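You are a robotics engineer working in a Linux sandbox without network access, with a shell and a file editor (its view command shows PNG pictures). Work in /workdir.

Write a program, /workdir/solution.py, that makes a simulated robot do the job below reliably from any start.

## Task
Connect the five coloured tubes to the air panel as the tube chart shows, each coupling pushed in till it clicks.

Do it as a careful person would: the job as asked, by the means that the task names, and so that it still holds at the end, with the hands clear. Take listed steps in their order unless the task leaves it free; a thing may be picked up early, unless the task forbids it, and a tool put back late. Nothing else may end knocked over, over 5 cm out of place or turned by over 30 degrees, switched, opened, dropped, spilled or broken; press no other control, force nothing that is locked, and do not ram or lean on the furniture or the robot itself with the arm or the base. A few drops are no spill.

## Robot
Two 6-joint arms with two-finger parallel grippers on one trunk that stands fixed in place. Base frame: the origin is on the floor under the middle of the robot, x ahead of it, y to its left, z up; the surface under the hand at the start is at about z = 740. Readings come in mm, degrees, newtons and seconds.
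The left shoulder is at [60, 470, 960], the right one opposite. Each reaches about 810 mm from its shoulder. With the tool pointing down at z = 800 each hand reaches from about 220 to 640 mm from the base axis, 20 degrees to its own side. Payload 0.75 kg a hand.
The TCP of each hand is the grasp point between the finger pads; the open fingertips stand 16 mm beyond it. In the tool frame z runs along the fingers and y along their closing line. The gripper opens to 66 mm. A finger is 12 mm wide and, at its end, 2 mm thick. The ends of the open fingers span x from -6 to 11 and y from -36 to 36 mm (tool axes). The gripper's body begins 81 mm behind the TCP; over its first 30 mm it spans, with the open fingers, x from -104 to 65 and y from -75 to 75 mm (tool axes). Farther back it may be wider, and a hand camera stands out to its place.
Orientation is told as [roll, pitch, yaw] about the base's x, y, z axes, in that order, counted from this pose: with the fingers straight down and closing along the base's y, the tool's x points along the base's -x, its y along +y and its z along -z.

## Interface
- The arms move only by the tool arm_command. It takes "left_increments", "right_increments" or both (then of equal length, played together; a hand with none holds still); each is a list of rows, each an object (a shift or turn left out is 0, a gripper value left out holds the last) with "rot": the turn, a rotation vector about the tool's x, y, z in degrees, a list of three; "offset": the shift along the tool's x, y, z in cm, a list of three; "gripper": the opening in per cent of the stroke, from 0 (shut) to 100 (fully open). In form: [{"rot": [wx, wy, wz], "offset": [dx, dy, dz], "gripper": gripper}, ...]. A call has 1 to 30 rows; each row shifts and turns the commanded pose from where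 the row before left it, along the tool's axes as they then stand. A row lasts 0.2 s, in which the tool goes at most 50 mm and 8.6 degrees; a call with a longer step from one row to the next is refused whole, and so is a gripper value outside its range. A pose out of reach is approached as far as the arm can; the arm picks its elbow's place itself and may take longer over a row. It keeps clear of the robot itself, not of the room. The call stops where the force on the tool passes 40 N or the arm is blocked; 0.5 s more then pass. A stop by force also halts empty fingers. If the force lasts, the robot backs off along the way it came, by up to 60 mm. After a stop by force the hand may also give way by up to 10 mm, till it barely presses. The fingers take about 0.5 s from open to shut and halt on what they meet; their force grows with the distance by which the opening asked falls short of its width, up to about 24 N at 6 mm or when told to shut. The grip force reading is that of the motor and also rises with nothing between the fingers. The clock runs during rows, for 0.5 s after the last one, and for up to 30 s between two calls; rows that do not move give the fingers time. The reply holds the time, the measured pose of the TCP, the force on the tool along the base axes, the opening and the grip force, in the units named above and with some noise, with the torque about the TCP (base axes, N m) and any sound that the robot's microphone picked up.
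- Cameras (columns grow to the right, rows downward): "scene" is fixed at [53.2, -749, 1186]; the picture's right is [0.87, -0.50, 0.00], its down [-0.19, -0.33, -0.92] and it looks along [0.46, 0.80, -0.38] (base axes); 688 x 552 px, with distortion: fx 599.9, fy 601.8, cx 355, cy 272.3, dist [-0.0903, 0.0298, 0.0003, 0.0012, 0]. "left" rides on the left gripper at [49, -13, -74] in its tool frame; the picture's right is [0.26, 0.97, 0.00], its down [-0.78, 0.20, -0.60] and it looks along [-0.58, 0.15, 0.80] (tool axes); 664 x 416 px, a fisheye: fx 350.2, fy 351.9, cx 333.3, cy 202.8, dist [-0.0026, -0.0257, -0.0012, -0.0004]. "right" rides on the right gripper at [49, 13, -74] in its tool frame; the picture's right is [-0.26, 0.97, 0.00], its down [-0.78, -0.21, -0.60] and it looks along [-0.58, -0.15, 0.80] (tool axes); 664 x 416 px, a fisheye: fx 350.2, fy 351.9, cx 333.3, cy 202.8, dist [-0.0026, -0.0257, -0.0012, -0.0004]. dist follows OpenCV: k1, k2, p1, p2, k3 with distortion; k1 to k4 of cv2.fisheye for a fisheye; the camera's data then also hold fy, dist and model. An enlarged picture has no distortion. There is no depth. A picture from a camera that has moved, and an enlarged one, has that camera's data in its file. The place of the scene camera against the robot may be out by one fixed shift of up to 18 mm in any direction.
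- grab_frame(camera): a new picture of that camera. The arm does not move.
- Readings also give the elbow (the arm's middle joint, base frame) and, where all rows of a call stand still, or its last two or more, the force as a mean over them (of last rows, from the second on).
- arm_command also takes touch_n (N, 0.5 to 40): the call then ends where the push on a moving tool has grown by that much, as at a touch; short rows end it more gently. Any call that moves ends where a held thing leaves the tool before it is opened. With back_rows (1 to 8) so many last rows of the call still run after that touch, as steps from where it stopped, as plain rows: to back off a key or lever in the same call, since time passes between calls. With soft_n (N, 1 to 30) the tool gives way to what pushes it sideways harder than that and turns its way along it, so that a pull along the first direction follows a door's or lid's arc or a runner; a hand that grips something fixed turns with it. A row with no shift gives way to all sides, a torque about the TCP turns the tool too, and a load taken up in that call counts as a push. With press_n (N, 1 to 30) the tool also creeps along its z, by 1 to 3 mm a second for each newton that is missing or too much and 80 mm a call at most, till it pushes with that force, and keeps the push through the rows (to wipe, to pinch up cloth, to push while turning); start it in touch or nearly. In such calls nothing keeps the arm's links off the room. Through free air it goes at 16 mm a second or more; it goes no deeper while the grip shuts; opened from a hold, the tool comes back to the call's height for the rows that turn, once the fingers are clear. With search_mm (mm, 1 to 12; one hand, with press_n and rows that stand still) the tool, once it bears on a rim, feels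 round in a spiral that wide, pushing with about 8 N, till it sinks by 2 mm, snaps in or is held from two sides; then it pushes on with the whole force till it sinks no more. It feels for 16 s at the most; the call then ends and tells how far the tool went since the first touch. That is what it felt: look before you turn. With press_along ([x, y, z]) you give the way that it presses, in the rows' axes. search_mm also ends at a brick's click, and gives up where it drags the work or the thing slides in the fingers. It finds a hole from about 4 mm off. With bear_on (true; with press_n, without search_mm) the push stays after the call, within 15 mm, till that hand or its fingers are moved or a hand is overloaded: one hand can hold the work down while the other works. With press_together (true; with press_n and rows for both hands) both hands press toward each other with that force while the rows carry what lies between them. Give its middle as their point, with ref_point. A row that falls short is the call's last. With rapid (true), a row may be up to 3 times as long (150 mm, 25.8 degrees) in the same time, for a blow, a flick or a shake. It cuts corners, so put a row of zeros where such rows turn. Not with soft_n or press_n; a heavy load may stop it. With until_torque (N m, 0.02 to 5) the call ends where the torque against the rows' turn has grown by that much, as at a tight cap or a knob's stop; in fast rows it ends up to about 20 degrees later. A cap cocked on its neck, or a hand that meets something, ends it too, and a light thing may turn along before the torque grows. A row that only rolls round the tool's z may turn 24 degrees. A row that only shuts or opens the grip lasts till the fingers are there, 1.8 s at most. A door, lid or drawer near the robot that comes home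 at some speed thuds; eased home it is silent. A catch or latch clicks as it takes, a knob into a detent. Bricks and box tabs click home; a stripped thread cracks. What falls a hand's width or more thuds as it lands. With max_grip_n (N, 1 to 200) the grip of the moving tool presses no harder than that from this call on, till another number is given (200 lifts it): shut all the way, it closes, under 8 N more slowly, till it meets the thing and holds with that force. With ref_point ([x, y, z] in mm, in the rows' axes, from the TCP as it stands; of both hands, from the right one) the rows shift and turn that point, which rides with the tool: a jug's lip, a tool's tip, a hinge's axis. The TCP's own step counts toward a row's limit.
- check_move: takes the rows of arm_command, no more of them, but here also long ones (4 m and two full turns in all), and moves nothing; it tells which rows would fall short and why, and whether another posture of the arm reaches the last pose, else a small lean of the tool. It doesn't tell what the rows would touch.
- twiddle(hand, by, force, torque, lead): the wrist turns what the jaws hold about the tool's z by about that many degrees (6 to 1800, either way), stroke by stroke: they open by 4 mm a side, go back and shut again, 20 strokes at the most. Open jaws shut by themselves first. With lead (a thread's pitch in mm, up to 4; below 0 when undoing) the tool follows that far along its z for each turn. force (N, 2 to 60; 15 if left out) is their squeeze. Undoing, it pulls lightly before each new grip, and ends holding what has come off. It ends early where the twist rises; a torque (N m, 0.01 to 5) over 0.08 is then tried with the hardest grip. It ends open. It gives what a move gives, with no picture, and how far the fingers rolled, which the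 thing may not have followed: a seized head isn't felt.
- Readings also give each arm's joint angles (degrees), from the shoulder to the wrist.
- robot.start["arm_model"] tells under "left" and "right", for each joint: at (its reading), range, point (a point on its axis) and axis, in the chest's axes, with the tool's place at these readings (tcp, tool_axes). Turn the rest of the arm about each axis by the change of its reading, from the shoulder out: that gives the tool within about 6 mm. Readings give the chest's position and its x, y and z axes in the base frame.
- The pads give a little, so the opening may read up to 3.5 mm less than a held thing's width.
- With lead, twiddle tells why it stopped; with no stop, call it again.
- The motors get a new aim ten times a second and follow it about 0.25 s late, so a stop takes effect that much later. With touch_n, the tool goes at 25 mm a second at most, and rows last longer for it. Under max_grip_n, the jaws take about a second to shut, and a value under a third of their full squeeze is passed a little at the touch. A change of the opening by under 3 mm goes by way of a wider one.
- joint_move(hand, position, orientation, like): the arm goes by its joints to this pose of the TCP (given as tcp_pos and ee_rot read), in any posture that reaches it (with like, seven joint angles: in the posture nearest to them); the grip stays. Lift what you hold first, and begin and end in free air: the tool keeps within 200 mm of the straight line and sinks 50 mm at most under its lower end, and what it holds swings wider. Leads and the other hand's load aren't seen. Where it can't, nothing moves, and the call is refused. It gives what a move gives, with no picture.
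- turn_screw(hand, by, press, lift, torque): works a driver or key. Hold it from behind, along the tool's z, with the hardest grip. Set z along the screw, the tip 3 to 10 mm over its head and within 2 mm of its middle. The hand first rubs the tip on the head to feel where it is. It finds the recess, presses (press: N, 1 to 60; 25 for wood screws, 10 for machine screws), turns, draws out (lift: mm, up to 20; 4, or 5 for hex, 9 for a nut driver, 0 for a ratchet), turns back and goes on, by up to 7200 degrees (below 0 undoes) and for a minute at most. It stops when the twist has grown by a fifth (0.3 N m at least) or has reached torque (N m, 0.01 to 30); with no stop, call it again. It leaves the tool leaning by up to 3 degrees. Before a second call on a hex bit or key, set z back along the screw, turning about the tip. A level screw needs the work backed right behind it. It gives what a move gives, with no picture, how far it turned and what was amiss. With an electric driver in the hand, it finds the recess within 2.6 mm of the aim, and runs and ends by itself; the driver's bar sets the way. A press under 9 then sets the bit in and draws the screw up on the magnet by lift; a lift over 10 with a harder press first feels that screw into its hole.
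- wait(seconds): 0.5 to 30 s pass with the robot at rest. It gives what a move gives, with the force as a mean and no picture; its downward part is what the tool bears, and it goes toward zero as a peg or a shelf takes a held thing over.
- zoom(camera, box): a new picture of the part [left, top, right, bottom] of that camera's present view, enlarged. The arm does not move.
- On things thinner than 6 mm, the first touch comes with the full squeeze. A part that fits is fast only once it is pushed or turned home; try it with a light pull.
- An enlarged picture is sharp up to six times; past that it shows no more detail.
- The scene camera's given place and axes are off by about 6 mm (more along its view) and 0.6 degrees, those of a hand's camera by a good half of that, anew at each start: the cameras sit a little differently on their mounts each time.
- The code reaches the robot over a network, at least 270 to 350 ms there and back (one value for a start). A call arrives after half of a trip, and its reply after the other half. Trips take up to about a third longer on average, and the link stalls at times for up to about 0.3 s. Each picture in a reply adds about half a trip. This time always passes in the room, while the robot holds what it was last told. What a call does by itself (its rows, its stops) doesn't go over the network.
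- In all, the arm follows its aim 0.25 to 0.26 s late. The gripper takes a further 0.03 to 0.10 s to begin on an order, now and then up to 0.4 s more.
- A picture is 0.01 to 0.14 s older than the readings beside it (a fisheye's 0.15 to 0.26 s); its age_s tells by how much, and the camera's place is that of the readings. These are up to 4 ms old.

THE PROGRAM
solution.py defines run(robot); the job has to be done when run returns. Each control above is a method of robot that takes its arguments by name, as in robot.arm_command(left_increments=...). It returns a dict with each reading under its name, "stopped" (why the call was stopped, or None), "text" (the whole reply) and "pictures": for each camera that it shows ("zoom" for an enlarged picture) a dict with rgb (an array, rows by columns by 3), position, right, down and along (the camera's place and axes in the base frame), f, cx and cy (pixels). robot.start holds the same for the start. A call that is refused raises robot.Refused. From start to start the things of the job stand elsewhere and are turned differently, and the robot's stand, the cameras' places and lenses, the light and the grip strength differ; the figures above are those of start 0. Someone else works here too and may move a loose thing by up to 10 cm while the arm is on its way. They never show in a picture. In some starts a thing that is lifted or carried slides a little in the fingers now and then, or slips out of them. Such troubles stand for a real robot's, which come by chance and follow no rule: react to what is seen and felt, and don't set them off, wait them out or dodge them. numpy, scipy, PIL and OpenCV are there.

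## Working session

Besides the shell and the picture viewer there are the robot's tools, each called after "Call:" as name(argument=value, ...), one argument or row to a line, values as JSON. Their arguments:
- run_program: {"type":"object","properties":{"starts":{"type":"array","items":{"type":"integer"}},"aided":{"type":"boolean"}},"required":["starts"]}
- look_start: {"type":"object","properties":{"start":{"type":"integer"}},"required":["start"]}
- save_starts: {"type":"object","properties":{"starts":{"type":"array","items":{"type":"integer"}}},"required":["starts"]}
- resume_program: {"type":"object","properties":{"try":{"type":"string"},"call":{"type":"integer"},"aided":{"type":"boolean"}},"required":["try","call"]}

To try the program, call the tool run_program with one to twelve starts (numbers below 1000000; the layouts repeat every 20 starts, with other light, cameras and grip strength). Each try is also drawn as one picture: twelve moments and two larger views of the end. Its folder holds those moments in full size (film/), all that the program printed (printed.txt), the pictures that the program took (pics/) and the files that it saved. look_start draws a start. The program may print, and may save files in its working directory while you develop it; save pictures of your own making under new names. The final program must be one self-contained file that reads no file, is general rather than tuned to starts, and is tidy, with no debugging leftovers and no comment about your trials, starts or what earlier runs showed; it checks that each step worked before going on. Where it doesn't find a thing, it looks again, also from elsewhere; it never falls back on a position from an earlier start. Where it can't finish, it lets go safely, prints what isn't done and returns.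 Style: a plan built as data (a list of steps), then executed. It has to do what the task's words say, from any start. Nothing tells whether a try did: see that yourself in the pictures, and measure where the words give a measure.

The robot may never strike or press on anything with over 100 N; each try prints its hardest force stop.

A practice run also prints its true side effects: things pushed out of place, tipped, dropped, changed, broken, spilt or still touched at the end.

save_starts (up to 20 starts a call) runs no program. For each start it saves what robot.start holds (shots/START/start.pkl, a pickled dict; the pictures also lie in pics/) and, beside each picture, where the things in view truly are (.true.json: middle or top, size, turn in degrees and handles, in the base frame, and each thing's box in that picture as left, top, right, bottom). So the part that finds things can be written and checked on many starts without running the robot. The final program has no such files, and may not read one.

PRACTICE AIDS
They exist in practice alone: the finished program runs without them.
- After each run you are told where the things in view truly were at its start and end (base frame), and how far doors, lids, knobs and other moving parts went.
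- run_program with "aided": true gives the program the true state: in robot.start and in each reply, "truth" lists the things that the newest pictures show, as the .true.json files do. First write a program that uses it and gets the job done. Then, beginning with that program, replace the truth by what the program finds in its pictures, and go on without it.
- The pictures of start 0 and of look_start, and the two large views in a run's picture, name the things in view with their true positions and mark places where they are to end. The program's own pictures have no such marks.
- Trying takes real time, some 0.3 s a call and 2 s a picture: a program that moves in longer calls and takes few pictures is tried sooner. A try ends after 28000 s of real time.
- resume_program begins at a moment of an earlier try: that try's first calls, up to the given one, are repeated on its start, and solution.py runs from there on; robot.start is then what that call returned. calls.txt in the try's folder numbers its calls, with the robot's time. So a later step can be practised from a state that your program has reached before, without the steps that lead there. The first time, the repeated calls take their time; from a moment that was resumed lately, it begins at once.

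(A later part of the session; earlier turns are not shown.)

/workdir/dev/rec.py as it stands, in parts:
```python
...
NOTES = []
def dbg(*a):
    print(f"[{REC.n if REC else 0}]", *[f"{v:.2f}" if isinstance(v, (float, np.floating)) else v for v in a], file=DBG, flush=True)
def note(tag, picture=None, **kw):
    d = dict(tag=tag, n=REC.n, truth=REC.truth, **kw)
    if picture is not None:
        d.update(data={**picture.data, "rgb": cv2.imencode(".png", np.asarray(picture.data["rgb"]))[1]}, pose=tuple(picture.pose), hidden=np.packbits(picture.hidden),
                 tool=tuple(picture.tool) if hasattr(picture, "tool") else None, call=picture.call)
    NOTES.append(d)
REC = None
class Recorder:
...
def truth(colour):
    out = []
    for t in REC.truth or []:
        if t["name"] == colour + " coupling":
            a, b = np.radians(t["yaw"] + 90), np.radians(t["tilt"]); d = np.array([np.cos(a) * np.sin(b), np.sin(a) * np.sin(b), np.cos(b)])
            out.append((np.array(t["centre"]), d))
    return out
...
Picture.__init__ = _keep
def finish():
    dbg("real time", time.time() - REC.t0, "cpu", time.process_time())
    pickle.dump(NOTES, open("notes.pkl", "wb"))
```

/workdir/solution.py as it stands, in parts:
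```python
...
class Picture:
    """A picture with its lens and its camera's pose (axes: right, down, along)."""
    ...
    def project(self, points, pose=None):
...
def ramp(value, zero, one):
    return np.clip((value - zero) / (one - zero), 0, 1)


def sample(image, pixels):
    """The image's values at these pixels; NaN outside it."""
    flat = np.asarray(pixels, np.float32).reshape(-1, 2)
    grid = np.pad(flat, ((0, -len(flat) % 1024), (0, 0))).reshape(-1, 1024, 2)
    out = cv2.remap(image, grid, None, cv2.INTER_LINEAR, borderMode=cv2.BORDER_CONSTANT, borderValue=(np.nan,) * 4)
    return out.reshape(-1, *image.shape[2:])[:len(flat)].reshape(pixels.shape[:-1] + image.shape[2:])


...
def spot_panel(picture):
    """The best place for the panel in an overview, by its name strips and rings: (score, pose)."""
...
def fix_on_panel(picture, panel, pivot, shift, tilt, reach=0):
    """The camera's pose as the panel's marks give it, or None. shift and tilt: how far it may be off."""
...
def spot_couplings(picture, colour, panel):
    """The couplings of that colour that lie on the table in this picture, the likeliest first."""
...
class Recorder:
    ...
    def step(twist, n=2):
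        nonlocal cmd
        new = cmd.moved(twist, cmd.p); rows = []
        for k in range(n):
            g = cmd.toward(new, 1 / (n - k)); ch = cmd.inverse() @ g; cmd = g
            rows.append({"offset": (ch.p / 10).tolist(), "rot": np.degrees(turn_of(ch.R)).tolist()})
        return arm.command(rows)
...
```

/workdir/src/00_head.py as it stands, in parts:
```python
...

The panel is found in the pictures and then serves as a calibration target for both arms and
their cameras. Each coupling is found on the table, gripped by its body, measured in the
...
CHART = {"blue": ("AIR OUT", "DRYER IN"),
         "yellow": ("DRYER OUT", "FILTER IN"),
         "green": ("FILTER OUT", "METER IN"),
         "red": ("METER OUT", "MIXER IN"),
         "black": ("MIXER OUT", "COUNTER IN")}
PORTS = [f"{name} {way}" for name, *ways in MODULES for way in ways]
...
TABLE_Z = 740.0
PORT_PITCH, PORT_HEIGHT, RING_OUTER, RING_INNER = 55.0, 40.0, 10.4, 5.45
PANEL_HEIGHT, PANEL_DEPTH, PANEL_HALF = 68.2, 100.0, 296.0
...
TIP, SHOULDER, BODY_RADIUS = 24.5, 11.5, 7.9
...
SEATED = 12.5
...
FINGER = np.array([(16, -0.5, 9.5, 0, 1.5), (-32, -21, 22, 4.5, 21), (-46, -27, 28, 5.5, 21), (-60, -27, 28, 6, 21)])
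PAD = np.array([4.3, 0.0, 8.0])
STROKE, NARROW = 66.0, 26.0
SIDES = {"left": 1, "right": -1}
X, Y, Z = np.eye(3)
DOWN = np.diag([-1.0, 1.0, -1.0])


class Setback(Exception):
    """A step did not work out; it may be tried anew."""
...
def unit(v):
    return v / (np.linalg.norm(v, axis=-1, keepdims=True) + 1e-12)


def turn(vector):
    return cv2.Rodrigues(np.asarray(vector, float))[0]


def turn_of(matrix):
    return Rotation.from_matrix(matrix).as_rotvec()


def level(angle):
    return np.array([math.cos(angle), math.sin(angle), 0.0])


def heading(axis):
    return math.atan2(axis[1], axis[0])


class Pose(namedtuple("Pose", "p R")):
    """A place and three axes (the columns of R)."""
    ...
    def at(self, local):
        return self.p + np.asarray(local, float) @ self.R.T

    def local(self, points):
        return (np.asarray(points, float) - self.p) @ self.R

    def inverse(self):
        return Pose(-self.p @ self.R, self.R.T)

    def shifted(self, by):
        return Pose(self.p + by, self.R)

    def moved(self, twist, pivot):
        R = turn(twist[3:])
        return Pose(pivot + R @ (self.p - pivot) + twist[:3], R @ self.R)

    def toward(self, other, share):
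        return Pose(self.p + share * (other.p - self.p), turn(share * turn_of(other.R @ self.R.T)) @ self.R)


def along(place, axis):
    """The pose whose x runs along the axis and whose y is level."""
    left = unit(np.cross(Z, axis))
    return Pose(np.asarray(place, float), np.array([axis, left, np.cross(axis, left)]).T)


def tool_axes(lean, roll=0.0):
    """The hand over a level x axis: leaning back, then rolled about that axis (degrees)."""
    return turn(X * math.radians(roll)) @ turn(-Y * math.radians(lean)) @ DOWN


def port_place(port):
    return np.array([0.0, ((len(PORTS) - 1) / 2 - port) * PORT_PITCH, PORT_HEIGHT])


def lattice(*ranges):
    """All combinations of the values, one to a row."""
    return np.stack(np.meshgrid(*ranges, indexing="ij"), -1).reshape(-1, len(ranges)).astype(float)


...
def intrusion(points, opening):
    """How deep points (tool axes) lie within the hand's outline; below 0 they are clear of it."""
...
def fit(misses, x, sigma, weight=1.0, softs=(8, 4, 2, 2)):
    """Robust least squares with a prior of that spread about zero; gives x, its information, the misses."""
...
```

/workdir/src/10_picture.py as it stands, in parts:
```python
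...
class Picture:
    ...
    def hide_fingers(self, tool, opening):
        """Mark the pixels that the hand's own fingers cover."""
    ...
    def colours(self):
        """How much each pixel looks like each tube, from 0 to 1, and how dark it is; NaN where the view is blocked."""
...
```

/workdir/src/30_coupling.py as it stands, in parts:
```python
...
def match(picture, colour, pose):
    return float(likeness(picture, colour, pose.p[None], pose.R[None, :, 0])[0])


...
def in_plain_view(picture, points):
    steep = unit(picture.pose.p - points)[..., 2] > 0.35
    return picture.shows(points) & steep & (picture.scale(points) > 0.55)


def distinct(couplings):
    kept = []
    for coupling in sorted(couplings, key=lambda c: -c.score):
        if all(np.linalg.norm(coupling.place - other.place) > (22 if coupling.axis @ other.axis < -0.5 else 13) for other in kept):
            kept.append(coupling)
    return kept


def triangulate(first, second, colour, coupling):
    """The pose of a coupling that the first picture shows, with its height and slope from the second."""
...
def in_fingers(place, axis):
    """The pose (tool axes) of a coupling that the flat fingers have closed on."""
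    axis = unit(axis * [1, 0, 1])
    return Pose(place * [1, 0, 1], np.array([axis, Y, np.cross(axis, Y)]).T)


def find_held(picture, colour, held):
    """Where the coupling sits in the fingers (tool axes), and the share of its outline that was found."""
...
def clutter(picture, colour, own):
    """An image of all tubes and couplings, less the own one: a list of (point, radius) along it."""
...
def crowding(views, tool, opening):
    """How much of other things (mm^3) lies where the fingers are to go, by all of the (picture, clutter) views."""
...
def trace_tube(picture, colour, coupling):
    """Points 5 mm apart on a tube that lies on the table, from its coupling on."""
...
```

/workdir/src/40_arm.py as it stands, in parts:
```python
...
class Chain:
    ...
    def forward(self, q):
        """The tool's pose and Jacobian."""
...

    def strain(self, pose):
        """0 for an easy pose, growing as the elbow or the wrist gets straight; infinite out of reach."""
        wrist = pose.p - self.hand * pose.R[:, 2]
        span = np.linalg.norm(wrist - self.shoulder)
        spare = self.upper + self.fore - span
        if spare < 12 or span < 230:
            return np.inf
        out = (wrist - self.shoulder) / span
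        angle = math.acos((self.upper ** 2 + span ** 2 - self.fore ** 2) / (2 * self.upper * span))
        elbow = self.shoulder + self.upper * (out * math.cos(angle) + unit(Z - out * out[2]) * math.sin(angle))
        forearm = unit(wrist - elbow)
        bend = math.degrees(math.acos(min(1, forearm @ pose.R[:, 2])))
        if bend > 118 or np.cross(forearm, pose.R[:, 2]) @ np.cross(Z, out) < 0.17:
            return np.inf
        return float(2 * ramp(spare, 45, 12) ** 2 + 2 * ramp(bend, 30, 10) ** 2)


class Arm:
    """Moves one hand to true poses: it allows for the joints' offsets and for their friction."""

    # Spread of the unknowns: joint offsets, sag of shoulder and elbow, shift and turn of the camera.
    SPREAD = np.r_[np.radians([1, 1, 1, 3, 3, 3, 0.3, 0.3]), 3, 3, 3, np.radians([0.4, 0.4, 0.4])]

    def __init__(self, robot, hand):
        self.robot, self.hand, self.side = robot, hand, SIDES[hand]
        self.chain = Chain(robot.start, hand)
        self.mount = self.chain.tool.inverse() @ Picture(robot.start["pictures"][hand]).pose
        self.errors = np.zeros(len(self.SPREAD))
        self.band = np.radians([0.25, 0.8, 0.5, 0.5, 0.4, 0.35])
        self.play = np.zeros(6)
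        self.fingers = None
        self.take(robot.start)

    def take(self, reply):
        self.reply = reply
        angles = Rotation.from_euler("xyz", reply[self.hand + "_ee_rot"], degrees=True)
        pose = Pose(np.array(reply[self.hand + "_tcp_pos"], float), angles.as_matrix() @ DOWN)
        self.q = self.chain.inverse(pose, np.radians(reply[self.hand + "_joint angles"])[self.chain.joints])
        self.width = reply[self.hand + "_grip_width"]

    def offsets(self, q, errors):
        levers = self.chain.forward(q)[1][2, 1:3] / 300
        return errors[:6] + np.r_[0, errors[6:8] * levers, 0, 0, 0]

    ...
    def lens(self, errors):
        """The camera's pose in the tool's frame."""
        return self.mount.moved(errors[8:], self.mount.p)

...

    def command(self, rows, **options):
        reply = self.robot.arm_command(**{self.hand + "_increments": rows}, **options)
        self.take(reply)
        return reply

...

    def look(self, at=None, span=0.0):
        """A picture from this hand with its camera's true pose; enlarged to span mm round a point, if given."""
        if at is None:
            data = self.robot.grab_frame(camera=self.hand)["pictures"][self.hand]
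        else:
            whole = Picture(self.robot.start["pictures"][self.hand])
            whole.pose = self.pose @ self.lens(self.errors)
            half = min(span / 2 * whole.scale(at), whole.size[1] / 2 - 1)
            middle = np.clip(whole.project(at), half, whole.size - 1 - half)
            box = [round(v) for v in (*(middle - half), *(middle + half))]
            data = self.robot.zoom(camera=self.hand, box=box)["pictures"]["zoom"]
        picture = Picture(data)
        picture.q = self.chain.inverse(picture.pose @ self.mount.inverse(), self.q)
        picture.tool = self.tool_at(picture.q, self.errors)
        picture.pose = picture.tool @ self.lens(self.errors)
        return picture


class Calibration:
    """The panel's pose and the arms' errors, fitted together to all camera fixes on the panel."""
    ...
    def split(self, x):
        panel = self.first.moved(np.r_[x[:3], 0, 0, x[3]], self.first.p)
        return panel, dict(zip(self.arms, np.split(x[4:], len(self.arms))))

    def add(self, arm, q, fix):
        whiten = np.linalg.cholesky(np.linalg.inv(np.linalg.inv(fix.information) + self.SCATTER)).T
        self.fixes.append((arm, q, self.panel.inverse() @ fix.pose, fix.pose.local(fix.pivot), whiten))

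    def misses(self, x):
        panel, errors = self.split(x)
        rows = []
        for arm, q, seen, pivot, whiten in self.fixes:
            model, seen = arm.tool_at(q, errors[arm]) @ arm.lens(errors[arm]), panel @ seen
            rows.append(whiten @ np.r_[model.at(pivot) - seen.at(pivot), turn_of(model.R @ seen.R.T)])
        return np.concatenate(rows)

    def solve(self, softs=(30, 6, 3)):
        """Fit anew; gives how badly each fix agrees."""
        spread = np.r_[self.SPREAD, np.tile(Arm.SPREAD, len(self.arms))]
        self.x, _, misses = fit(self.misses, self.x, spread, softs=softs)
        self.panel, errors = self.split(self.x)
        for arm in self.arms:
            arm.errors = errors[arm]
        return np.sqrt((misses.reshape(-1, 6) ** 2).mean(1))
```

```bash
cd /workdir && python3 - <<'EOF'
s=open('src/40_arm.py').read()
s=s.replace('''    def strain(self, pose):''','''    def within_reach(self, pose):
        """The pose, drawn toward the shoulder on its level if it lies too far out."""
        out = pose.p - self.hand * pose.R[:, 2] - self.shoulder
        longest = math.sqrt((self.upper + self.fore - 22) ** 2 - out[2] ** 2)
        return pose.shifted(out * [1, 1, 0] * min(0, longest / math.hypot(*out[:2]) - 1))

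    def strain(self, pose):''')
a=s.index('    def take(self, reply):'); b=s.index('    def offsets(self')
s=s[:a].replace("        self.fingers = None\n","        self.parked = False\n").replace('''np.radians([0.4, 0.4, 0.4])]
''','''np.radians([0.4, 0.4, 0.4])]
    STIFFNESS = np.array([65, 260, 280, 70, 145, 20]) * 1e3
''')+'''    def take(self, reply):
        angles = Rotation.from_euler("xyz", reply[self.hand + "_ee_rot"], degrees=True)
        pose = Pose(np.array(reply[self.hand + "_tcp_pos"], float), angles.as_matrix() @ DOWN)
        self.q = self.chain.inverse(pose, np.radians(reply[self.hand + "_joint angles"])[self.chain.joints])
        self.width = reply[self.hand + "_grip_width"]
        self.force = np.array(reply[self.hand + "_contact_force"], float)

'''+s[b:]
a=s.index('    def command(self'); b=s.index('    def look(self')
s=s[:a]+'''    def command(self, aims, opening=None):
        """One call that leads the commanded pose through these aims. Gives what was heard."""
        rows = []
        for aim in aims:
            parts = math.ceil(max(np.linalg.norm(aim.p - self.aim.p) / 49, self.aim.angle_to(aim) / 0.148, 0.1))
            for part in range(parts):
                goal = self.aim.toward(aim, 1 / (parts - part))
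                change, self.aim = self.aim.inverse() @ goal, goal
                rows.append({"offset": (change.p / 10).tolist(), "rot": np.degrees(turn_of(change.R)).tolist()})
        if opening is not None:
            rows[0]["gripper"] = 100 * opening / STROKE
        reply = self.robot.arm_command(**{self.hand + "_increments": rows[:30]})
        self.take(reply)
        self.parked = False
        if reply["stopped"]:
            self.play, self.aim = np.zeros(6), self.chain.forward(self.q)[0]
            raise Setback(f"the {self.hand} arm stopped: {reply['stopped']}")
        return str(reply.get("heard") or "")

    def go(self, *targets, step=30.0, opening=None):
        """Move through the targets on straight lines."""
        for target in targets:
            start = self.pose
            count = math.ceil(max(np.linalg.norm(target.p - start.p) / step, start.angle_to(target) / 0.085, 0.1))
            poses = [start.toward(target, (k + 1) / count) for k in range(count)]
            for first in range(0, count, 26):
                self.follow(poses[first:first + 26], opening)

    def follow(self, poses, opening):
        """One call through these poses. A joint is led by its friction band, the way that it moves."""
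        first, q, stuck, play, aims = self.q, self.q, self.q, self.play, []
        for pose in poses:
            offsets = self.offsets(q, self.errors)
            q = self.chain.inverse(pose, q + offsets) - offsets
            moves = np.abs(q - stuck) > np.radians(0.06)
            play, stuck = np.where(moves, np.sign(q - stuck), play), np.where(moves, q, stuck)
            aims.append(self.chain.forward(q + play * self.band)[0])
        self.aim = self.chain.forward(first + self.play * self.band)[0]
        self.command(aims, opening)
        turned = (self.play * play < -0.9) & (np.abs(q - first) > np.radians(2)) & (np.abs(q - self.q) < np.radians(1))
        self.band = np.clip(self.band + 0.2 * turned * play * (q - self.q), np.radians(0.1), np.radians(1.3))
        self.play, self.aim = play, self.chain.forward(self.q + play * self.band)[0]

    def nudge(self, twist):
        """Shift and turn the commanded pose, whether or not the hand can follow. Gives what was heard."""
        aim = self.aim.moved(twist, self.aim.p)
        return self.command([self.aim.toward(aim, 0.5), aim])

    def relax(self):
        """Take the push of the nudges off."""
        here = self.chain.forward(self.q)[0]
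        self.command([self.aim.toward(here, share) for share in (0.25, 0.5, 0.75, 1)])
        self.play = np.zeros(6)

    def give(self, direction):
        """The nudge that makes the soft joints push with one newton in that direction."""
        J = self.chain.forward(self.q)[1]
        return J @ (J[:3].T @ direction / self.STIFFNESS)

    def grip(self, opening):
        self.command([self.aim], opening)

    def over(self, target, height, opening=None):
        """Move to the target, crossing at that height or above."""
        ends = [Pose(np.r_[p[:2], max(p[2], height)], R) for p, R in (self.pose, target)]
        stages = [self.chain.within_reach(end) for end, pose in zip(ends, (self.pose, target)) if pose.p[2] < height - 5]
        self.go(*stages, self.chain.within_reach(target), opening=opening)

    def back_off(self, distance, opening=None):
        """Draw the hand back along its fingers."""
        self.go(self.chain.within_reach(self.pose.shifted(-distance * self.pose.R[:, 2])), step=12, opening=opening)

    def park(self):
        if not self.parked:
            self.over(Pose(np.array([330.0, self.side * 400, 1020]), DOWN), CLEAR_Z, STROKE)
            self.parked = True

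'''+s[b:]
s=s.replace('''        picture.pose = picture.tool @ self.lens(self.errors)
        return picture''','''        picture.pose = picture.tool @ self.lens(self.errors)
        picture.hide_fingers(picture.tool, self.width)
        return picture''')
s=s.replace('''        self.take(robot.start)
''','''        self.take(robot.start)
        self.aim = self.chain.forward(self.q)[0]
''')
open('src/40_arm.py','w').write(s)
h=open('src/00_head.py').read()
h=h.replace('''    def toward(self, other, share):''','''    def angle_to(self, other):
        return float(np.linalg.norm(turn_of(other.R @ self.R.T)))

    def toward(self, other, share):''')
h=h.replace('''SIDES = {"left": 1, "right": -1}
''','''SIDES = {"left": 1, "right": -1}
# Heights of the hand: to carry a tethered end, to pass over the panel, to let a whole tube hang free.
TETHERED_Z, CLEAR_Z, HANGING_Z = 835.0, 880.0, 1000.0
''')
open('src/00_head.py','w').write(h)
EOF
cat > src/50_job.py <<'EOF'

# ---------------------------------------------------------------- choosing postures

PLUG, SHIFT, TUG = "plug", "shift", "tug"
Move = namedtuple("Move", "cost kind arm end port lean")


def ports_of(colour):
    return sorted(PORTS.index(name) for name in CHART[colour])


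class Bench:
    """What stands fixed on the table, and the postures that the hands can take among it."""

    LEANS, LOOSE_LEANS = range(12, 37, 4), range(-16, 37, 6)
    GRIP_AT = -3.5

    def __init__(self, arms, panel):
        self.arms, self.panel, self.seated = arms, panel, set()
        across = np.linspace(-PANEL_HALF, PANEL_HALF, 60)
        self.casing = np.vstack([lattice([0], across, np.linspace(8, PANEL_HEIGHT, 6)),
                                 lattice([25], across, [PANEL_HEIGHT]), lattice([50, 75, PANEL_DEPTH], across, [92]),
                                 lattice(np.arange(10, PANEL_DEPTH, 10), across[[0, -1]], np.linspace(8, PANEL_HEIGHT, 6))])

    def at_port(self, port, depth=SEATED):
        """The pose of a coupling in line with the port, its nose that deep in it."""
        return self.panel @ Pose(port_place(port) + X * (depth - TIP), np.eye(3))

    def cost(self, arm, tool, opening):
        """How awkward that pose of the hand is; infinite if it is out of reach or would collide."""
        cost = arm.chain.strain(tool)
        if cost == np.inf or tool.R[2, 2] > -0.7 or (self.panel.R[:, 0] @ tool.R[:, 0]) > 0.3:
            return np.inf
        hand = self.panel.inverse() @ tool
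        hard, soft = intrusion(hand.local(self.casing), opening).max(), -np.inf
        for port in self.seated:
            depths = intrusion(hand.local(port_place(port) - np.arange(4, 80, 8)[:, None] * X), opening)
            hard, soft = max(hard, depths[:4].max() + BODY_RADIUS - 2), max(soft, depths[4:].max() + 3)
        return np.inf if hard > 0 else cost + 2 * ramp(hard, -4, 0) + 3 * ramp(soft, 0, 16)

    def grasp(self, arm, frame, lean, at=GRIP_AT):
        """The best pose in which to close on the frame's x axis, with that lean: (cost, pose)."""
        choices = []
        tips = lattice(FINGER[0, 1:3], (-NARROW / 2, NARROW / 2), FINGER[:1, 0])
        for roll in (0, -5, 5, -10, 10):
            R = frame.R @ tool_axes(lean, roll)
            tool = Pose(frame.at(X * at) - R @ PAD, R)
            sunk = max(0, TABLE_Z + 0.7 - tool.at(tips)[:, 2].min())
            tool = tool.shifted(R[:, 2] * sunk / min(R[2, 2], -0.1))
            choices.append((self.cost(arm, tool, NARROW) + (roll / 7) ** 2, tool))
            if choices[0][0] < 0.5:
                break
        return min(choices, key=lambda choice: choice[0])

    def hold(self, arm, frame, held, rolls):
        """The best roll about the coupling's axis for holding it at the frame: (cost, the frame so rolled)."""
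        choices = []
        for roll in rolls:
            rolled = frame @ Pose(np.zeros(3), turn(X * math.radians(roll)))
            tool = rolled @ held.inverse()
            cost = self.cost(arm, tool, 2 * BODY_RADIUS) + arm.chain.strain(tool.shifted(-40 * frame.R[:, 0]))
            choices.append((cost + (roll / 22) ** 2, rolled))
        return min(choices, key=lambda choice: choice[0])

    def nominal(self, lean):
        """How a coupling is meant to sit in the fingers."""
        axis = X @ tool_axes(lean)
        return in_fingers(PAD + 2 * Z - self.GRIP_AT * axis, axis)

    def plugging(self, arm, port):
        """The cost of each lean with which that arm can plug into the port."""
        costs = {lean: self.hold(arm, self.at_port(port), self.nominal(lean), range(-30, 31, 6))[0] for lean in self.LEANS}
        return {lean: cost + ((lean - 24) / 12) ** 2 for lean, cost in costs.items() if cost < np.inf}

    def loose_grasps(self, arm, frame):
        """Grasps that only serve to move a thing, from either side: (cost, pose)."""
        sides = (frame, frame @ Pose(np.zeros(3), turn(Z * math.pi)))
        grasps = [(self.grasp(arm, side, lean), lean) for side in sides for lean in self.LOOSE_LEANS]
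        return sorted(((cost + ((lean - 18) / 20) ** 2, tool) for (cost, tool), lean in grasps), key=lambda grasp: grasp[0])

    def handover(self, arm, held, port, tether):
        """Where that arm is to lay a coupling down so that it can next be plugged into the port."""
        takers = [(taker, self.plugging(taker, port)) for taker in self.arms]
        best = (np.inf, None)
        for y, yaw in lattice(np.arange(-300, 301, 15), np.radians([-20, 0, 20])):
            frame = self.panel @ along([-105, y, BODY_RADIUS + 2], level(yaw))
            if tether is None or abs(y - port_place(tether)[1]) < 200:
                cost, rolled = self.hold(arm, frame.shifted(8 * Z), held, range(-16, 17, 8))
                cost += abs(y - port_place(port)[1]) / 400 + abs(yaw)
                if cost < best[0]:
                    cost += min([self.grasp(taker, frame, lean)[0] + plug for taker, plugs in takers
                                 for lean, plug in plugs.items() if abs(frame.p[1] + 90 * taker.side) > 0], default=np.inf)
                    best = min(best, (cost, rolled), key=lambda choice: choice[0])
        if best[1] is None:
            raise Setback("no place to lay the coupling down")
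        return best[1]


# ---------------------------------------------------------------- the job

class Job:
    """The steps of the job, with what is known so far about the panel and the tubes."""

    # Views of the panel for calibration: y toward the arm's own side, distance, lean, roll, yaw.
    PANEL_VIEWS = [(90, 200, 10, 0, 0), (200, 110, 5, -15, 10), (150, 125, 30, 5, 30),
                   (60, 100, 28, 22, -5), (10, 170, 20, 5, 30), (170, 150, 15, 15, -30)]
    # Views of the table: distance from the panel, y, height, lean.
    TABLE_VIEWS = [(190, y, 1030, 0) for y in (350, 110, -110, -350)]
    MORE_VIEWS = ([(120, y, 920, 8) for y in (450, 310, 170, 40, -40, -170, -310, -450)]
                  + [(260, y, 1000, -5) for y in (480, 230, 0, -230, -480)])
    ATTEMPTS = 12

    def __init__(self, robot):
        self.robot = robot
        self.arms = [Arm(robot, hand) for hand in SIDES]
        self.calibration = self.bench = None
        self.ends = {colour: [] for colour in CHART}
        self.last_seen = {colour: 0.0 for colour in CHART}
        self.troubles = []
        self.holding = None

    def use(self, arm):
        """Get the other arm out of this one's way."""
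        for other in self.arms:
            if other is not arm:
                other.park()
        return arm

    def nearer_arm(self, y):
        working = [arm for arm in self.arms if not arm.parked and y * arm.side > -30]
        return self.use(working[0] if working else max(self.arms, key=lambda arm: y * arm.side))

    def open_ports(self, colour):
        return [port for port in ports_of(colour) if not self.bench or port not in self.bench.seated]

    # ------------------------------------------------ finding the panel

    def overviews(self):
        yield Picture(self.robot.start["pictures"]["scene"])
        for arm in self.arms:
            arm.park()
        yield Picture(self.robot.grab_frame(camera="scene")["pictures"]["scene"])
        for x, arm in product((330.0, 250.0, 410.0), self.arms):
            self.use(arm).over(Pose(np.array([x, arm.side * 60, 1050]), tool_axes(5)), CLEAR_Z, STROKE)
            yield arm.look()

    def view_panel(self, arm, panel, y, distance, lean, roll, yaw):
        """A picture of the panel's front, taken between the open fingers."""
        across = np.clip(arm.side * y - panel.p[1], -190, 190)
        for _ in range(30):
            R = panel.R @ turn(Z * math.radians(-arm.side * yaw)) @ tool_axes(lean, -arm.side * roll)
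            tool = Pose(panel.at([0, across, PORT_HEIGHT]) + distance * R @ unit(arm.mount.p), R)
            if arm.chain.strain(tool) < np.inf:
                break
            if np.linalg.norm(tool.p - arm.chain.hand * R[:, 2] - arm.chain.shoulder) > 500:
                across += 10 * arm.side
            else:
                lean = max(0, lean - 3)
        self.use(arm).go(tool, opening=STROKE)
        return arm.look()

    def first_fix(self, arm, panel):
        """An arm's first fix on the panel. The modules' borders tell which port is which."""
        picture = self.view_panel(arm, panel, *self.PANEL_VIEWS[0])
        start, fixes = picture.pose, []
        for shift in lattice((0, -20, 20), PORT_PITCH * np.array([0, -0.5, 0.5, -1, 1]), [0]):
            picture.pose = start.shifted(panel.R @ shift)
            fixes.append(fix_on_panel(picture, panel, picture.tool.p + panel.R @ shift, 12, 3, 22))
        dbg("first", [f and (round(f.pose.p[1] - start.p[1]), *f[3:]) for f in fixes])  # DEV
        note("cal", picture, panel=tuple(panel), width=arm.width)  # DEV
        fixes = [fix for fix in fixes if fix and fix.marks > 150 and fix.borders > 5]
        return picture, max(fixes, key=lambda fix: fix.borders + fix.marks / 20, default=None)

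    def find_panel(self):
        for overview in self.overviews():
            score, panel = spot_panel(overview)
            dbg("panel", score, panel.p)  # DEV
            if score > 10:
                arm = self.nearer_arm(panel.p[1])
                picture, fix = self.first_fix(arm, panel)
                if fix:
                    panel = panel.shifted((picture.tool.p - fix.pivot) * [0.5, 0.5, 0])
                    self.calibration = Calibration(self.arms, panel)
                    return
        raise Setback("the panel was not found")

    def calibrate(self, hand):
        """Learn how far that arm and its camera are from their readings."""
        arm, calibration = self.arms[list(SIDES).index(hand)], self.calibration
        picture, fix = self.first_fix(arm, calibration.panel)
        views, good = self.PANEL_VIEWS[1:] + [(y + 40, 140, *angles) for y, _, *angles in self.PANEL_VIEWS], 0
        for view in views:
            if fix and fix.marks > 100:
                good += calibration.add(arm, picture.q, fix)
                dbg(hand, fix.pivot - picture.tool.p, fix[3:], good)  # DEV
            if good >= len(self.PANEL_VIEWS):
                break
            picture = self.view_panel(arm, calibration.panel, *view)
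            fix = fix_on_panel(picture, calibration.panel, picture.tool.p, *((5, 2, 12) if good else (12, 3, 26)))
        dbg(np.degrees(arm.errors[:8]), arm.errors[8:11], calibration.panel.p, math.degrees(heading(calibration.panel.R[:, 0])))  # DEV
        if good < 3:
            raise Setback(f"the {hand} camera could not make out the panel")
        self.bench = Bench(self.arms, calibration.panel)

    # ------------------------------------------------ finding the tubes

    def notice(self, picture, colours):
        """Bring what is known of these tubes' loose ends up to date with the picture."""
        around = lattice((-25, 0, 25), (-25, 0, 25), [0])

        def covered(end):
            points = end.place + around
            return in_plain_view(picture, points).all() and np.isfinite(sample(picture.colours["dark"], picture.project(points))).all()

        def is_seated(end, colour):
            sight = unit(end.place - picture.pose.p)
            places = [self.bench.at_port(port).at(-X * back) for port in self.bench.seated & set(ports_of(colour)) for back in (0, 15)]
            return any(np.linalg.norm(np.cross(place - end.place, sight)) < 9 for place in places)

        for colour in colours:
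            found = [end for end in spot_couplings(picture, colour, self.bench.panel) if end.score > 0.5 and not is_seated(end, colour)]
            self.ends[colour] = distinct(found + [end for end in self.ends[colour] if not covered(end)])
            dbg_ends(self, colour, found)  # DEV
        note("notice", picture, colours=list(colours), ends={c: [tuple(e) for e in self.ends[c]] for c in colours}, panel=tuple(self.bench.panel))  # DEV

    def view_table(self, view, colours):
        back, y, z, lean = view
        arm = self.nearer_arm(y)
        arm.over(Pose(np.array([self.bench.panel.p[0] - back, y, z]), tool_axes(lean)), CLEAR_Z, STROKE)
        self.notice(arm.look(), colours)

    def survey(self):
        for view in self.TABLE_VIEWS[::-1]:
            self.view_table(view, CHART)
        for colour, ends in self.ends.items():
            self.last_seen[colour] = float(np.mean([end.place[1] for end in ends[:2]] or 0))

    def find_ends(self, colour):
        """The tube's loose ends: looked for where it was last seen, then farther afield."""
        count, y = len(self.open_ports(colour)), self.last_seen[colour]
        self.ends[colour] = []
        others = sorted(self.TABLE_VIEWS + self.MORE_VIEWS, key=lambda view: abs(view[1] - y))
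        for number, view in enumerate([(185, y, 1000, 0)] + others):
            self.view_table(view, [colour])
            ends = [end for end in self.ends[colour] if self.trouble("sight", end.place) < 2][:count]
            if (len(ends) == count and ends[-1].score > (0.68 if number < 2 else 0.5)) or (ends and number >= 5):
                break
        if not ends:
            raise Setback("no loose end was found")
        self.last_seen[colour] = float(np.mean([end.place[1] for end in ends]))
        return ends

    def order(self):
        """The order in which the fewest loose ends get covered by tubes that are already connected."""
        def covers(first, second):
            left, right = (port_place(port)[1] for port in ports_of(first))
            places = [self.bench.panel.local(end.place) for end in self.ends[second][:2]]
            return sum(right - 30 < y < left + 30 and x > -200 for x, y, _ in places)

        return min(permutations(CHART), key=lambda order: sum(covers(a, b) for k, a in enumerate(order) for b in order[k + 1:]))

    # ------------------------------------------------ choosing the next move

    def trouble(self, kind, place):
        return sum(kind == other and np.linalg.norm((place - where)[:2]) < 15 for other, where in self.troubles)

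    def choose(self, colour, ends):
        """The cheapest move that gets one of the ends plugged in, or nearer to that."""
        ports = self.open_ports(colour)
        left = np.cross(Z, sum(end.axis for end in ends))
        ends = sorted(ends, key=lambda end: -(end.place - 60 * end.axis) @ left)
        moves = []
        for end, port in zip(ends, ports) if len(ends) == len(ports) else product(ends, ports):
            frame = along(end.place, end.axis)
            doubt = 3 * self.trouble("sight", end.place) + 4 * max(0, 0.85 - end.score)
            failed = doubt + 4 * self.trouble("grasp", end.place)
            for arm in self.arms:
                for lean, cost in self.bench.plugging(arm, port).items():
                    moves.append(Move(failed + cost + self.bench.grasp(arm, frame, lean)[0], PLUG, arm, end, port, lean))
                far = abs(end.place[1] - self.bench.at_port(port).p[1]) / 200
                moves.append(Move(failed + 6 + far + self.bench.loose_grasps(arm, frame)[0][0], SHIFT, arm, end, port, None))
            arm = max(self.arms, key=lambda arm: arm.side * end.place[1])
            cost = 12 + doubt + 4 * self.trouble(TUG, end.place) - 6 * min(1, self.trouble("grasp", end.place))
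            moves.append(Move(cost, TUG, arm, end, port, None))
        return min(moves, key=lambda move: move.cost)

    def connect(self, colour):
        for _ in range(self.ATTEMPTS):
            if not self.open_ports(colour):
                return
            try:
                move = self.choose(colour, self.find_ends(colour))
                dbg("MOVE", colour, move.kind, move.arm.hand, move.end.place, "port", move.port, "lean", move.lean, "cost", move.cost)  # DEV
                self.use(move.arm)
                {PLUG: self.plug, SHIFT: self.shift, TUG: self.tug}[move.kind](colour, move)
            except Setback as setback:
                print(f"{colour} tube: {setback}")
                dbg("SETBACK", colour, setback)  # DEV
                self.let_go()

    # ------------------------------------------------ picking up and laying down

    def grasps(self, move, frame, offsets=(0,)):
        """The grasps of the coupling at the frame that suit the move, the best first: (cost, pose)."""
        if move.kind == SHIFT:
            grasps = self.bench.loose_grasps(move.arm, frame)[:8]
        else:
            grasps = []
            for (lean, plug), offset in product(self.bench.plugging(move.arm, move.port).items(), offsets):
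                cost, tool = self.bench.grasp(move.arm, frame, lean, Bench.GRIP_AT + offset)
                grasps.append((cost + plug + abs(offset) / 5, tool))
        grasps = sorted((grasp for grasp in grasps if grasp[0] < np.inf), key=lambda grasp: grasp[0])
        if not grasps:
            self.troubles.append(("grasp", frame.p))
            raise Setback("the hand has no room at the coupling")
        return grasps

    def examine(self, colour, move):
        """Look at the coupling from two sides. Gives its pose and the pictures."""
        arm, end = move.arm, move.end
        tool = self.grasps(move, along(end.place, end.axis))[0][1]
        aside = 60 * np.sign(tool.local(arm.chain.shoulder)[1])
        arm.over(Pose(tool.at([8, aside, -120]), tool.R), CLEAR_Z - 20, STROKE)
        first = arm.look(end.place, 190)
        self.ends[colour] = []
        self.notice(first, [colour])
        near = [seen for seen in self.ends[colour] if np.linalg.norm(seen.place - end.place) < 45 and seen.axis @ end.axis > 0.7]
        if near:
            end = min(near, key=lambda seen: np.linalg.norm(seen.place - end.place) - 40 * seen.score)
            tool = self.grasps(move, along(end.place, end.axis))[0][1]
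            rise = max(0.0, move.end.place[2] - end.place[2], 0.7 * np.linalg.norm(move.end.place - end.place) - 5)
            arm.go(arm.chain.within_reach(Pose(tool.at([22, 0, -68 - rise]), tool.R)))
            second = arm.look(end.place, 120)
            frame, share = triangulate(first, second, colour, end)
            score = min(match(picture, colour, frame) for picture in (first, second))
            note("examine", second, colour=colour, frame=tuple(frame), end=tuple(end), panel=tuple(self.bench.panel))  # DEV
            dbg("  examined", self.bench.panel.local(frame.p), "err", *dbg_err(self, colour, frame), "share", share, "score", score)  # DEV
            if share > 0.4 and score > 0.45:
                return along(frame.p, frame.R[:, 0]), (first, second)
        self.troubles.append(("sight", move.end.place))
        raise Setback("the coupling is not where it seemed to be")

    def close_on(self, arm, tool, narrowest, widest):
        """Go down to the pose and shut the fingers; they must then hold something of that width."""
        down = tool.R[:, 2]
        arm.go(arm.chain.within_reach(tool.shifted(-48 * down)), opening=NARROW)
        arm.go(tool.shifted(-19 * down), step=10)
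        arm.go(tool, step=6)
        short = (tool.p - arm.pose.p) @ down
        dbg("  down", tool.local(arm.pose.p), arm.force)  # DEV
        if short > 1.5:
            arm.nudge(np.r_[(1 - short) * down, 0, 0, 0])
        arm.grip(0)
        dbg("  width", arm.width)  # DEV
        if not narrowest < arm.width < widest:
            raise Setback("the fingers did not close on the right thing")
        self.holding = arm

    def pick(self, colour, move):
        """Grip the move's coupling by its body. Gives its pose in the fingers."""
        frame, pictures = self.examine(colour, move)
        own = [(frame.at(X * s), 10 if abs(s + 1) < 14 else 6) for s in np.arange(-46, 12, 2.0)]
        views = [(picture, clutter(picture, colour, own)) for picture in pictures]
        grasps = [(cost, crowding(views, tool, NARROW), tool) for cost, tool in self.grasps(move, frame, (0, -4, 3))]
        _, crowd, tool = min(grasps, key=lambda grasp: grasp[0] + grasp[1] / 60)
        dbg("  crowd", crowd, "of", round(min(g[1] for g in grasps)), round(max(g[1] for g in grasps)), "cost", _)  # DEV
        failed = self.trouble("grasp", frame.p)
        self.troubles.append(("grasp", frame.p))
        if crowd > 300 * (1 + failed):
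            raise Setback("another tube is in the fingers' way")
        self.close_on(move.arm, tool, 12.5, 17.5)
        self.troubles.pop()
        pose = move.arm.pose
        return in_fingers(pose.local(frame.p), frame.R[:, 0] @ pose.R)

    def carry(self, arm, colour, target):
        """Bring the hand to the target. A tube with both ends loose is lifted clear of all the others."""
        arm.back_off(45)
        if len(self.open_ports(colour)) == 1:
            arm.over(target, TETHERED_Z)
        else:
            x, y, _ = self.bench.panel.local(arm.pose.p)
            top = self.bench.panel.at([np.clip(x, -120, -70), y, HANGING_Z - TABLE_Z])
            arm.go(arm.chain.within_reach(Pose(top, arm.pose.R)))
            arm.over(target, arm.pose.p[2] if arm.pose.p[2] > HANGING_Z else HANGING_Z)
        if arm.width < 12:
            self.holding = None
            raise Setback("the coupling slipped out of the fingers")

    def release(self, arm):
        self.holding = None
        arm.grip(NARROW + 2)
        arm.back_off(55)

    def let_go(self):
        """Lay down whatever is held, and lift the hands off the table."""
        for _, arm in product(range(2), self.arms):
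            try:
                if self.holding is arm and arm.width > 2:
                    x, y, z = self.bench.panel.local(arm.pose.p)
                    for height in (z, 24):
                        arm.go(arm.chain.within_reach(Pose(self.bench.panel.at([min(x, -90), y, height]), arm.pose.R)), step=12)
                if arm.width < NARROW + 5 or arm.pose.p[2] < TETHERED_Z - 35:
                    self.release(arm)
                    arm.grip(STROKE)
            except Setback:
                self.holding = None

    def shift(self, colour, move):
        """Lay the coupling down where one of the hands can take it to its port."""
        arm, held = move.arm, self.pick(colour, move)
        tether = next(iter(self.bench.seated & set(ports_of(colour))), None)
        held = in_fingers(held.p, held.R[:, 0])
        place = self.bench.handover(arm, held, move.port, tether)
        dbg("  lay at", self.bench.panel.local(place.p), place.p)  # DEV
        self.last_seen[colour] = float(place.p[1])
        self.carry(arm, colour, place.shifted(35 * Z + 25 * self.bench.panel.R[:, 0]) @ held.inverse())
        arm.go(place @ held.inverse(), step=10)
        self.release(arm)

    def tug(self, colour, move):
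        """Draw a hemmed-in coupling out by its tube."""
        arm, end = move.arm, move.end
        self.troubles.append((TUG, end.place))
        behind = end.place - 70 * end.axis
        arm.over(Pose(np.array([behind[0] - 20, behind[1], 900]), DOWN), CLEAR_Z, STROKE)
        picture = arm.look()
        path = trace_tube(picture, colour, end)
        views = [(picture, clutter(picture, colour, [(point, 6.5) for point in np.linspace(path[:-1], path[1:], 2).reshape(-1, 3)]))]
        on_tube = np.nan_to_num(sample(picture.colours[colour], picture.project(path)))
        choices = []
        for k in range(6, len(path) - 2, 2):
            if on_tube[k - 1:k + 2].min() > 0.5:
                cost, tool = self.bench.loose_grasps(arm, along(path[k], unit(path[k - 2] - path[k + 2])))[0]
                choices.append((cost + crowding(views, tool, NARROW) / 150 + abs(k - 10) / 6, k, tool))
        cost, k, tool = min(choices, key=lambda choice: choice[0], default=(np.inf, 0, None))
        note("tug", picture, colour=colour, path=path, k=k)  # DEV
        if cost == np.inf:
            raise Setback("the tube offers no hold")
        arm.over(tool.shifted(-60 * tool.R[:, 2]), TETHERED_Z)
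        self.close_on(arm, tool.shifted(-Z), 1.5, 9)
        way = unit(unit(path[k] - path[0]) - 0.5 * self.bench.panel.R[:, 0])
        arm.go(*(arm.chain.within_reach(tool.shifted(by)) for by in (25 * Z, 20 * Z + 65 * way, 8 * Z + 65 * way)), step=12)
        self.release(arm)

    # ------------------------------------------------ plugging in

    def plug(self, colour, move):
        """Take the coupling to its port and push it in till it clicks."""
        arm, port, held = move.arm, move.port, self.pick(colour, move)
        rolls = range(-30, 31, 3)
        inward = self.bench.panel.R[:, 0]
        seat = self.bench.hold(arm, self.bench.at_port(port), held, rolls)[1]
        self.last_seen[colour] = float(np.mean([self.bench.at_port(other).p[1] for other in ports_of(colour) if other != port]))
        self.carry(arm, colour, seat.shifted(-55 * inward) @ held.inverse())
        for side, up in ((0, 0), (0, 0), (0, 1.3), (0, -1.3), (1.3, 0), (-1.3, 0)):
            held, seat = self.line_up(arm, colour, port, held, seat, rolls)
            seat = seat.shifted(self.bench.panel.R @ [0, side, up])
            if self.push(arm, held, seat):
                self.bench.seated.add(port)
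                dbg_seated(self, arm, colour, port, held)  # DEV
                self.release(arm)
                print(f"{colour} tube: clicked into {PORTS[port]}")
                return
        raise Setback(f"the coupling would not go into {PORTS[port]}")

    def line_up(self, arm, colour, port, held, seat, rolls):
        """Hold the coupling before its port and measure both in one picture. Gives held and the seat anew."""
        panel, inward = self.bench.panel, self.bench.panel.R[:, 0]
        for _ in range(3):
            arm.go(seat.shifted(-(SEATED + 22) * inward) @ held.inverse(), step=10)
            picture = arm.look((arm.pose @ held).at(X * 8), 90)
            before, (held, share) = held, find_held(picture, colour, held)
            note("held", picture, colour=colour, held=tuple(before), new=tuple(held), panel=tuple(panel), port=port)  # DEV
            dbg("  held", held.p, "moved", held.p - before.p, math.degrees(before.angle_to(held)), "err", *dbg_err(self, colour, picture.tool @ held), "share", share)  # DEV
            if share < 0.4:
                raise Setback("the coupling is not seen in the fingers")
            mouth = panel.at(port_place(port))
            fix = fix_on_panel(picture, panel, mouth, 1.5, 0.3)
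            shift = mouth - fix.pivot if fix and fix.rings >= 12 else np.zeros(3)
            cost, seat = self.bench.hold(arm, self.bench.at_port(port), held, rolls)
            dbg("  port", shift, fix and fix[3:], "cost", cost)  # DEV
            if cost == np.inf:
                raise Setback("the coupling has slid too far in the fingers")
            seat = seat.shifted(shift)
            if arm.pose.angle_to(seat @ held.inverse()) < 0.1 and np.linalg.norm(held.p - before.p) < 5:
                break
        return held, seat

    def push(self, arm, held, seat):
        """Push along the port's axis, in steps that keep the soft arm on it. True if it clicked and holds."""
        inward = seat.R[:, 0]

        def tool_at(depth):
            return seat.shifted((depth - SEATED) * inward) @ held.inverse()

        def depth():
            return SEATED + ((arm.pose @ held).p - seat.p) @ inward

        arm.go(tool_at(-13), tool_at(-6), step=4)
        friction = -arm.force @ inward
        arm.go(tool_at(-2), step=4)
        give, clicked, load = arm.give(inward), False, 0.0
        for _ in range(30):
            goal = tool_at(depth())
            amiss = np.r_[goal.p - arm.pose.p, 0.5 * turn_of(goal.R @ arm.pose.R.T)]
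            resists = depth() > 2 or load > 2
            heard = arm.nudge(0.8 * amiss + np.r_[1.2 * inward, 0, 0, 0] + 1.2 * resists * give)
            clicked, load = "snap" in heard or "click" in heard, -arm.force @ inward - friction
            PUSH.append(f"{depth():.1f}/{load:.0f}({(arm.pose.p - tool_at(depth()).p)[1]:.1f},{(arm.pose.p - tool_at(depth()).p)[2]:.1f})")  # DEV
            if clicked or load > 22 or depth() > SEATED + 5 or (load > 7.5 and depth() < 3.5):
                break
        dbg("  push", clicked, " ".join(PUSH)); PUSH.clear()  # DEV
        reached = depth()
        arm.relax()
        if reached > SEATED - 4:
            arm.nudge(-7 * give)
            holds = depth() > reached - 2.5
            dbg("  pull", depth() - reached, -arm.force @ inward)  # DEV
            arm.relax()
            if holds and (clicked or self.withstands(arm, depth, give)):
                return True
        arm.go(tool_at(-8), step=3)
        return False

    @staticmethod
    def withstands(arm, depth, give):
        """Whether a coupling whose click was not heard stays in under a firmer pull."""
        start = depth()
        for _ in range(4):
            arm.nudge(-3.5 * give)
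            if depth() < start - 2.5:
                break
        holds = depth() >= start - 2.5
        arm.relax()
        return holds

    # ------------------------------------------------ the end

    def inspect(self):
        """Look at every port; one that does not show its coupling counts as open again."""
        for colour in CHART:
            pass

    def withdraw(self):
        self.let_go()
        for arm in self.arms:
            arm.park()


def run(robot):
    robot = Recorder(robot)  # DEV
    job = Job(robot)
    preparation = [(job.find_panel,), (job.calibrate, "left"), (job.calibrate, "right"), (job.survey,)]
    try:
        for step, *arguments in preparation:
            step(*arguments)
        connections = [(job.connect, colour) for colour in job.order()]
        dbg("ORDER", job.order())  # DEV
        for step, *arguments in connections + [(job.inspect,)] + connections:
            step(*arguments)
    except (Setback, robot.Refused) as setback:
        print(f"Giving up: {setback}")
    finally:  # DEV
        finish(job)  # DEV
    job.withdraw()
    missing = [f"{colour} tube to {PORTS[port]}" for colour in CHART for port in job.open_ports(colour)]
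    print("Not done: " + ", ".join(missing) if missing else "All five tubes are connected.")
EOF
python3 - <<'EOF'
s=open('/workdir/src/40_arm.py').read()
a=s.index('    def add(self, arm, q, fix):'); b=s.index('    def misses(self, x):\n        panel, errors')
s=s[:a]+'''    def add(self, arm, q, fix):
        """Fit anew with this fix; one that disagrees with the others is left out. Gives whether it was kept."""
        whiten = np.linalg.cholesky(np.linalg.inv(np.linalg.inv(fix.information) + self.SCATTER)).T
        self.fixes.append((arm, q, self.panel.inverse() @ fix.pose, fix.pose.local(fix.pivot), whiten))
        spread = np.r_[self.SPREAD, np.tile(Arm.SPREAD, len(self.arms))]
        x, _, misses = fit(self.misses, self.x, spread, softs=(30, 6, 3))
        dbg("   cal", np.sqrt((misses.reshape(-1, 6) ** 2).mean(1)))  # DEV
        if np.sqrt(np.mean(misses[-6:] ** 2)) > 4:
            self.fixes.pop()
            return False
        self.x, (self.panel, errors) = x, self.split(x)
        for each in self.arms:
            each.errors = errors[each]
        return True

'''+s[b:s.index('    def solve(self')].rstrip()+"\n"
open('/workdir/src/40_arm.py','w').write(s)
r=open('/workdir/dev/rec.py').read()
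r=r[:r.index('def finish():')]+'''PUSH = []
def dbg_err(job, colour, pose):
    T = truth(colour)
    if not T: return ("-",)
    c, d = min(T, key=lambda t: np.linalg.norm(t[0] - pose.p)); a = pose.R[:, 0]
    return pose.p - c, round(math.degrees(math.acos(min(1, abs(a @ d))))), "pitch", round(math.degrees(math.asin(a[2]))), "head", round(math.degrees(heading(a)))
def dbg_ends(job, colour, found):
    out = []
    for e in found:
        T = truth(colour); d = min([np.linalg.norm(t[0] - e.place) for t in T] or [-1])
        out.append(f"{job.bench.panel.local(e.place).round()} {math.degrees(heading(e.axis)):.0f}d s{e.score:.2f} e{d:.0f}")
    if out: dbg("    see", colour, "; ".join(out))
def dbg_seated(job, arm, colour, port, held):
    pass
def finish(job=None):
    dbg("real time", time.time() - REC.t0, "cpu", time.process_time(), "seated", job and job.bench and sorted(job.bench.seated))
    if job and job.bench: pickle.dump(tuple(job.bench.panel), open("panel.pkl", "wb"))
    pickle.dump(NOTES, open("notes.pkl", "wb"))
'''
open('/workdir/dev/rec.py','w').write(r)
EOF
cat > dev/build.sh <<'EOF'
#!/bin/bash
cd /workdir
if [ "$1" = final ]; then cat src/[0-5]*.py | grep -v '# DEV$' > solution.py; else cat src/[0-4]*.py dev/rec.py src/5*.py > solution.py; fi
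python3 -c "import ast;ast.parse(open('solution.py').read())" && wc -l solution.py
EOF
chmod +x dev/build.sh; dev/build.sh
```

```text
1483 solution.py
```

Call:
run_program(
  starts=[0],
  aided=true,
)

```text
start 0: the program ran to its end; ended at 697 s after 460 calls; force stops 0; side effects: none; picture: runs/013_start0/film.png
truly, at the start (base frame, mm): blue tube middle [387.0, 95.0, 744.0]; blue coupling middle [491.0, 128.0, 748.0], turned -94.0 degrees; blue coupling middle [485.0, 48.0, 748.0], turned -94.0 degrees; yellow tube middle [300.0, -130.0, 745.0]; yellow coupling middle [383.0, -56.0, 748.0], turned -70.0 degrees; yellow coupling middle [409.0, -136.0, 749.0], turned -72.0 degrees; green tube middle [402.0, 328.0, 744.0]; green coupling middle [509.0, 308.0, 748.0], turned -122.0 degrees; green coupling middle [466.0, 240.0, 748.0], turned -122.0 degrees; red tube middle [333.0, -274.0, 744.0]; red coupling middle [440.0, -295.0, 748.0], turned -123.0 degrees; red coupling middle [397.0, -362.0, 748.0], turned -123.0 degrees; black tube middle [394.0, -121.0, 744.0]; black coupling middle [497.0, -86.0, 748.0], turned -93.0 degrees; black coupling middle [494.0, -166.0, 748.0], turned -93.0 degrees
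truly, at the end (base frame, mm): blue tube middle [438.0, 142.0, 770.0]; blue coupling middle [538.0, 197.0, 780.0], turned -90.0 degrees; blue coupling middle [538.0, 87.0, 780.0], turned -90.0 degrees; yellow tube middle [439.0, 87.0, 766.0]; yellow coupling middle [538.0, 143.0, 780.0], turned -90.0 degrees; yellow coupling middle [538.0, 32.0, 780.0], turned -88.0 degrees; green tube middle [442.0, -105.0, 773.0]; green coupling middle [538.0, -23.0, 780.0], turned -89.0 degrees; green coupling middle [538.0, -187.0, 780.0], turned -92.0 degrees; red tube middle [443.0, -165.0, 776.0]; red coupling middle [538.0, -78.0, 780.0], turned -89.0 degrees; red coupling middle [538.0, -242.0, 780.0], turned -90.0 degrees; black tube middle [444.0, -216.0, 772.0]; black coupling middle [535.0, -133.0, 780.0], turned -88.0 degrees; black coupling middle [538.0, -297.0, 780.0], turned -92.0 degrees
blue tube: clicked into DRYER IN
blue tube: clicked into AIR OUT
yellow tube: clicked into FILTER IN
yellow tube: clicked into DRYER OUT
black tube: clicked into MIXER OUT
black tube: clicked into COUNTER IN
green tube: clicked into FILTER OUT
green tube: clicked into METER IN
red tube: another tube is in the fingers' way
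red tube: clicked into METER OUT
red tube: clicked into MIXER IN
All five tubes are connected.
```

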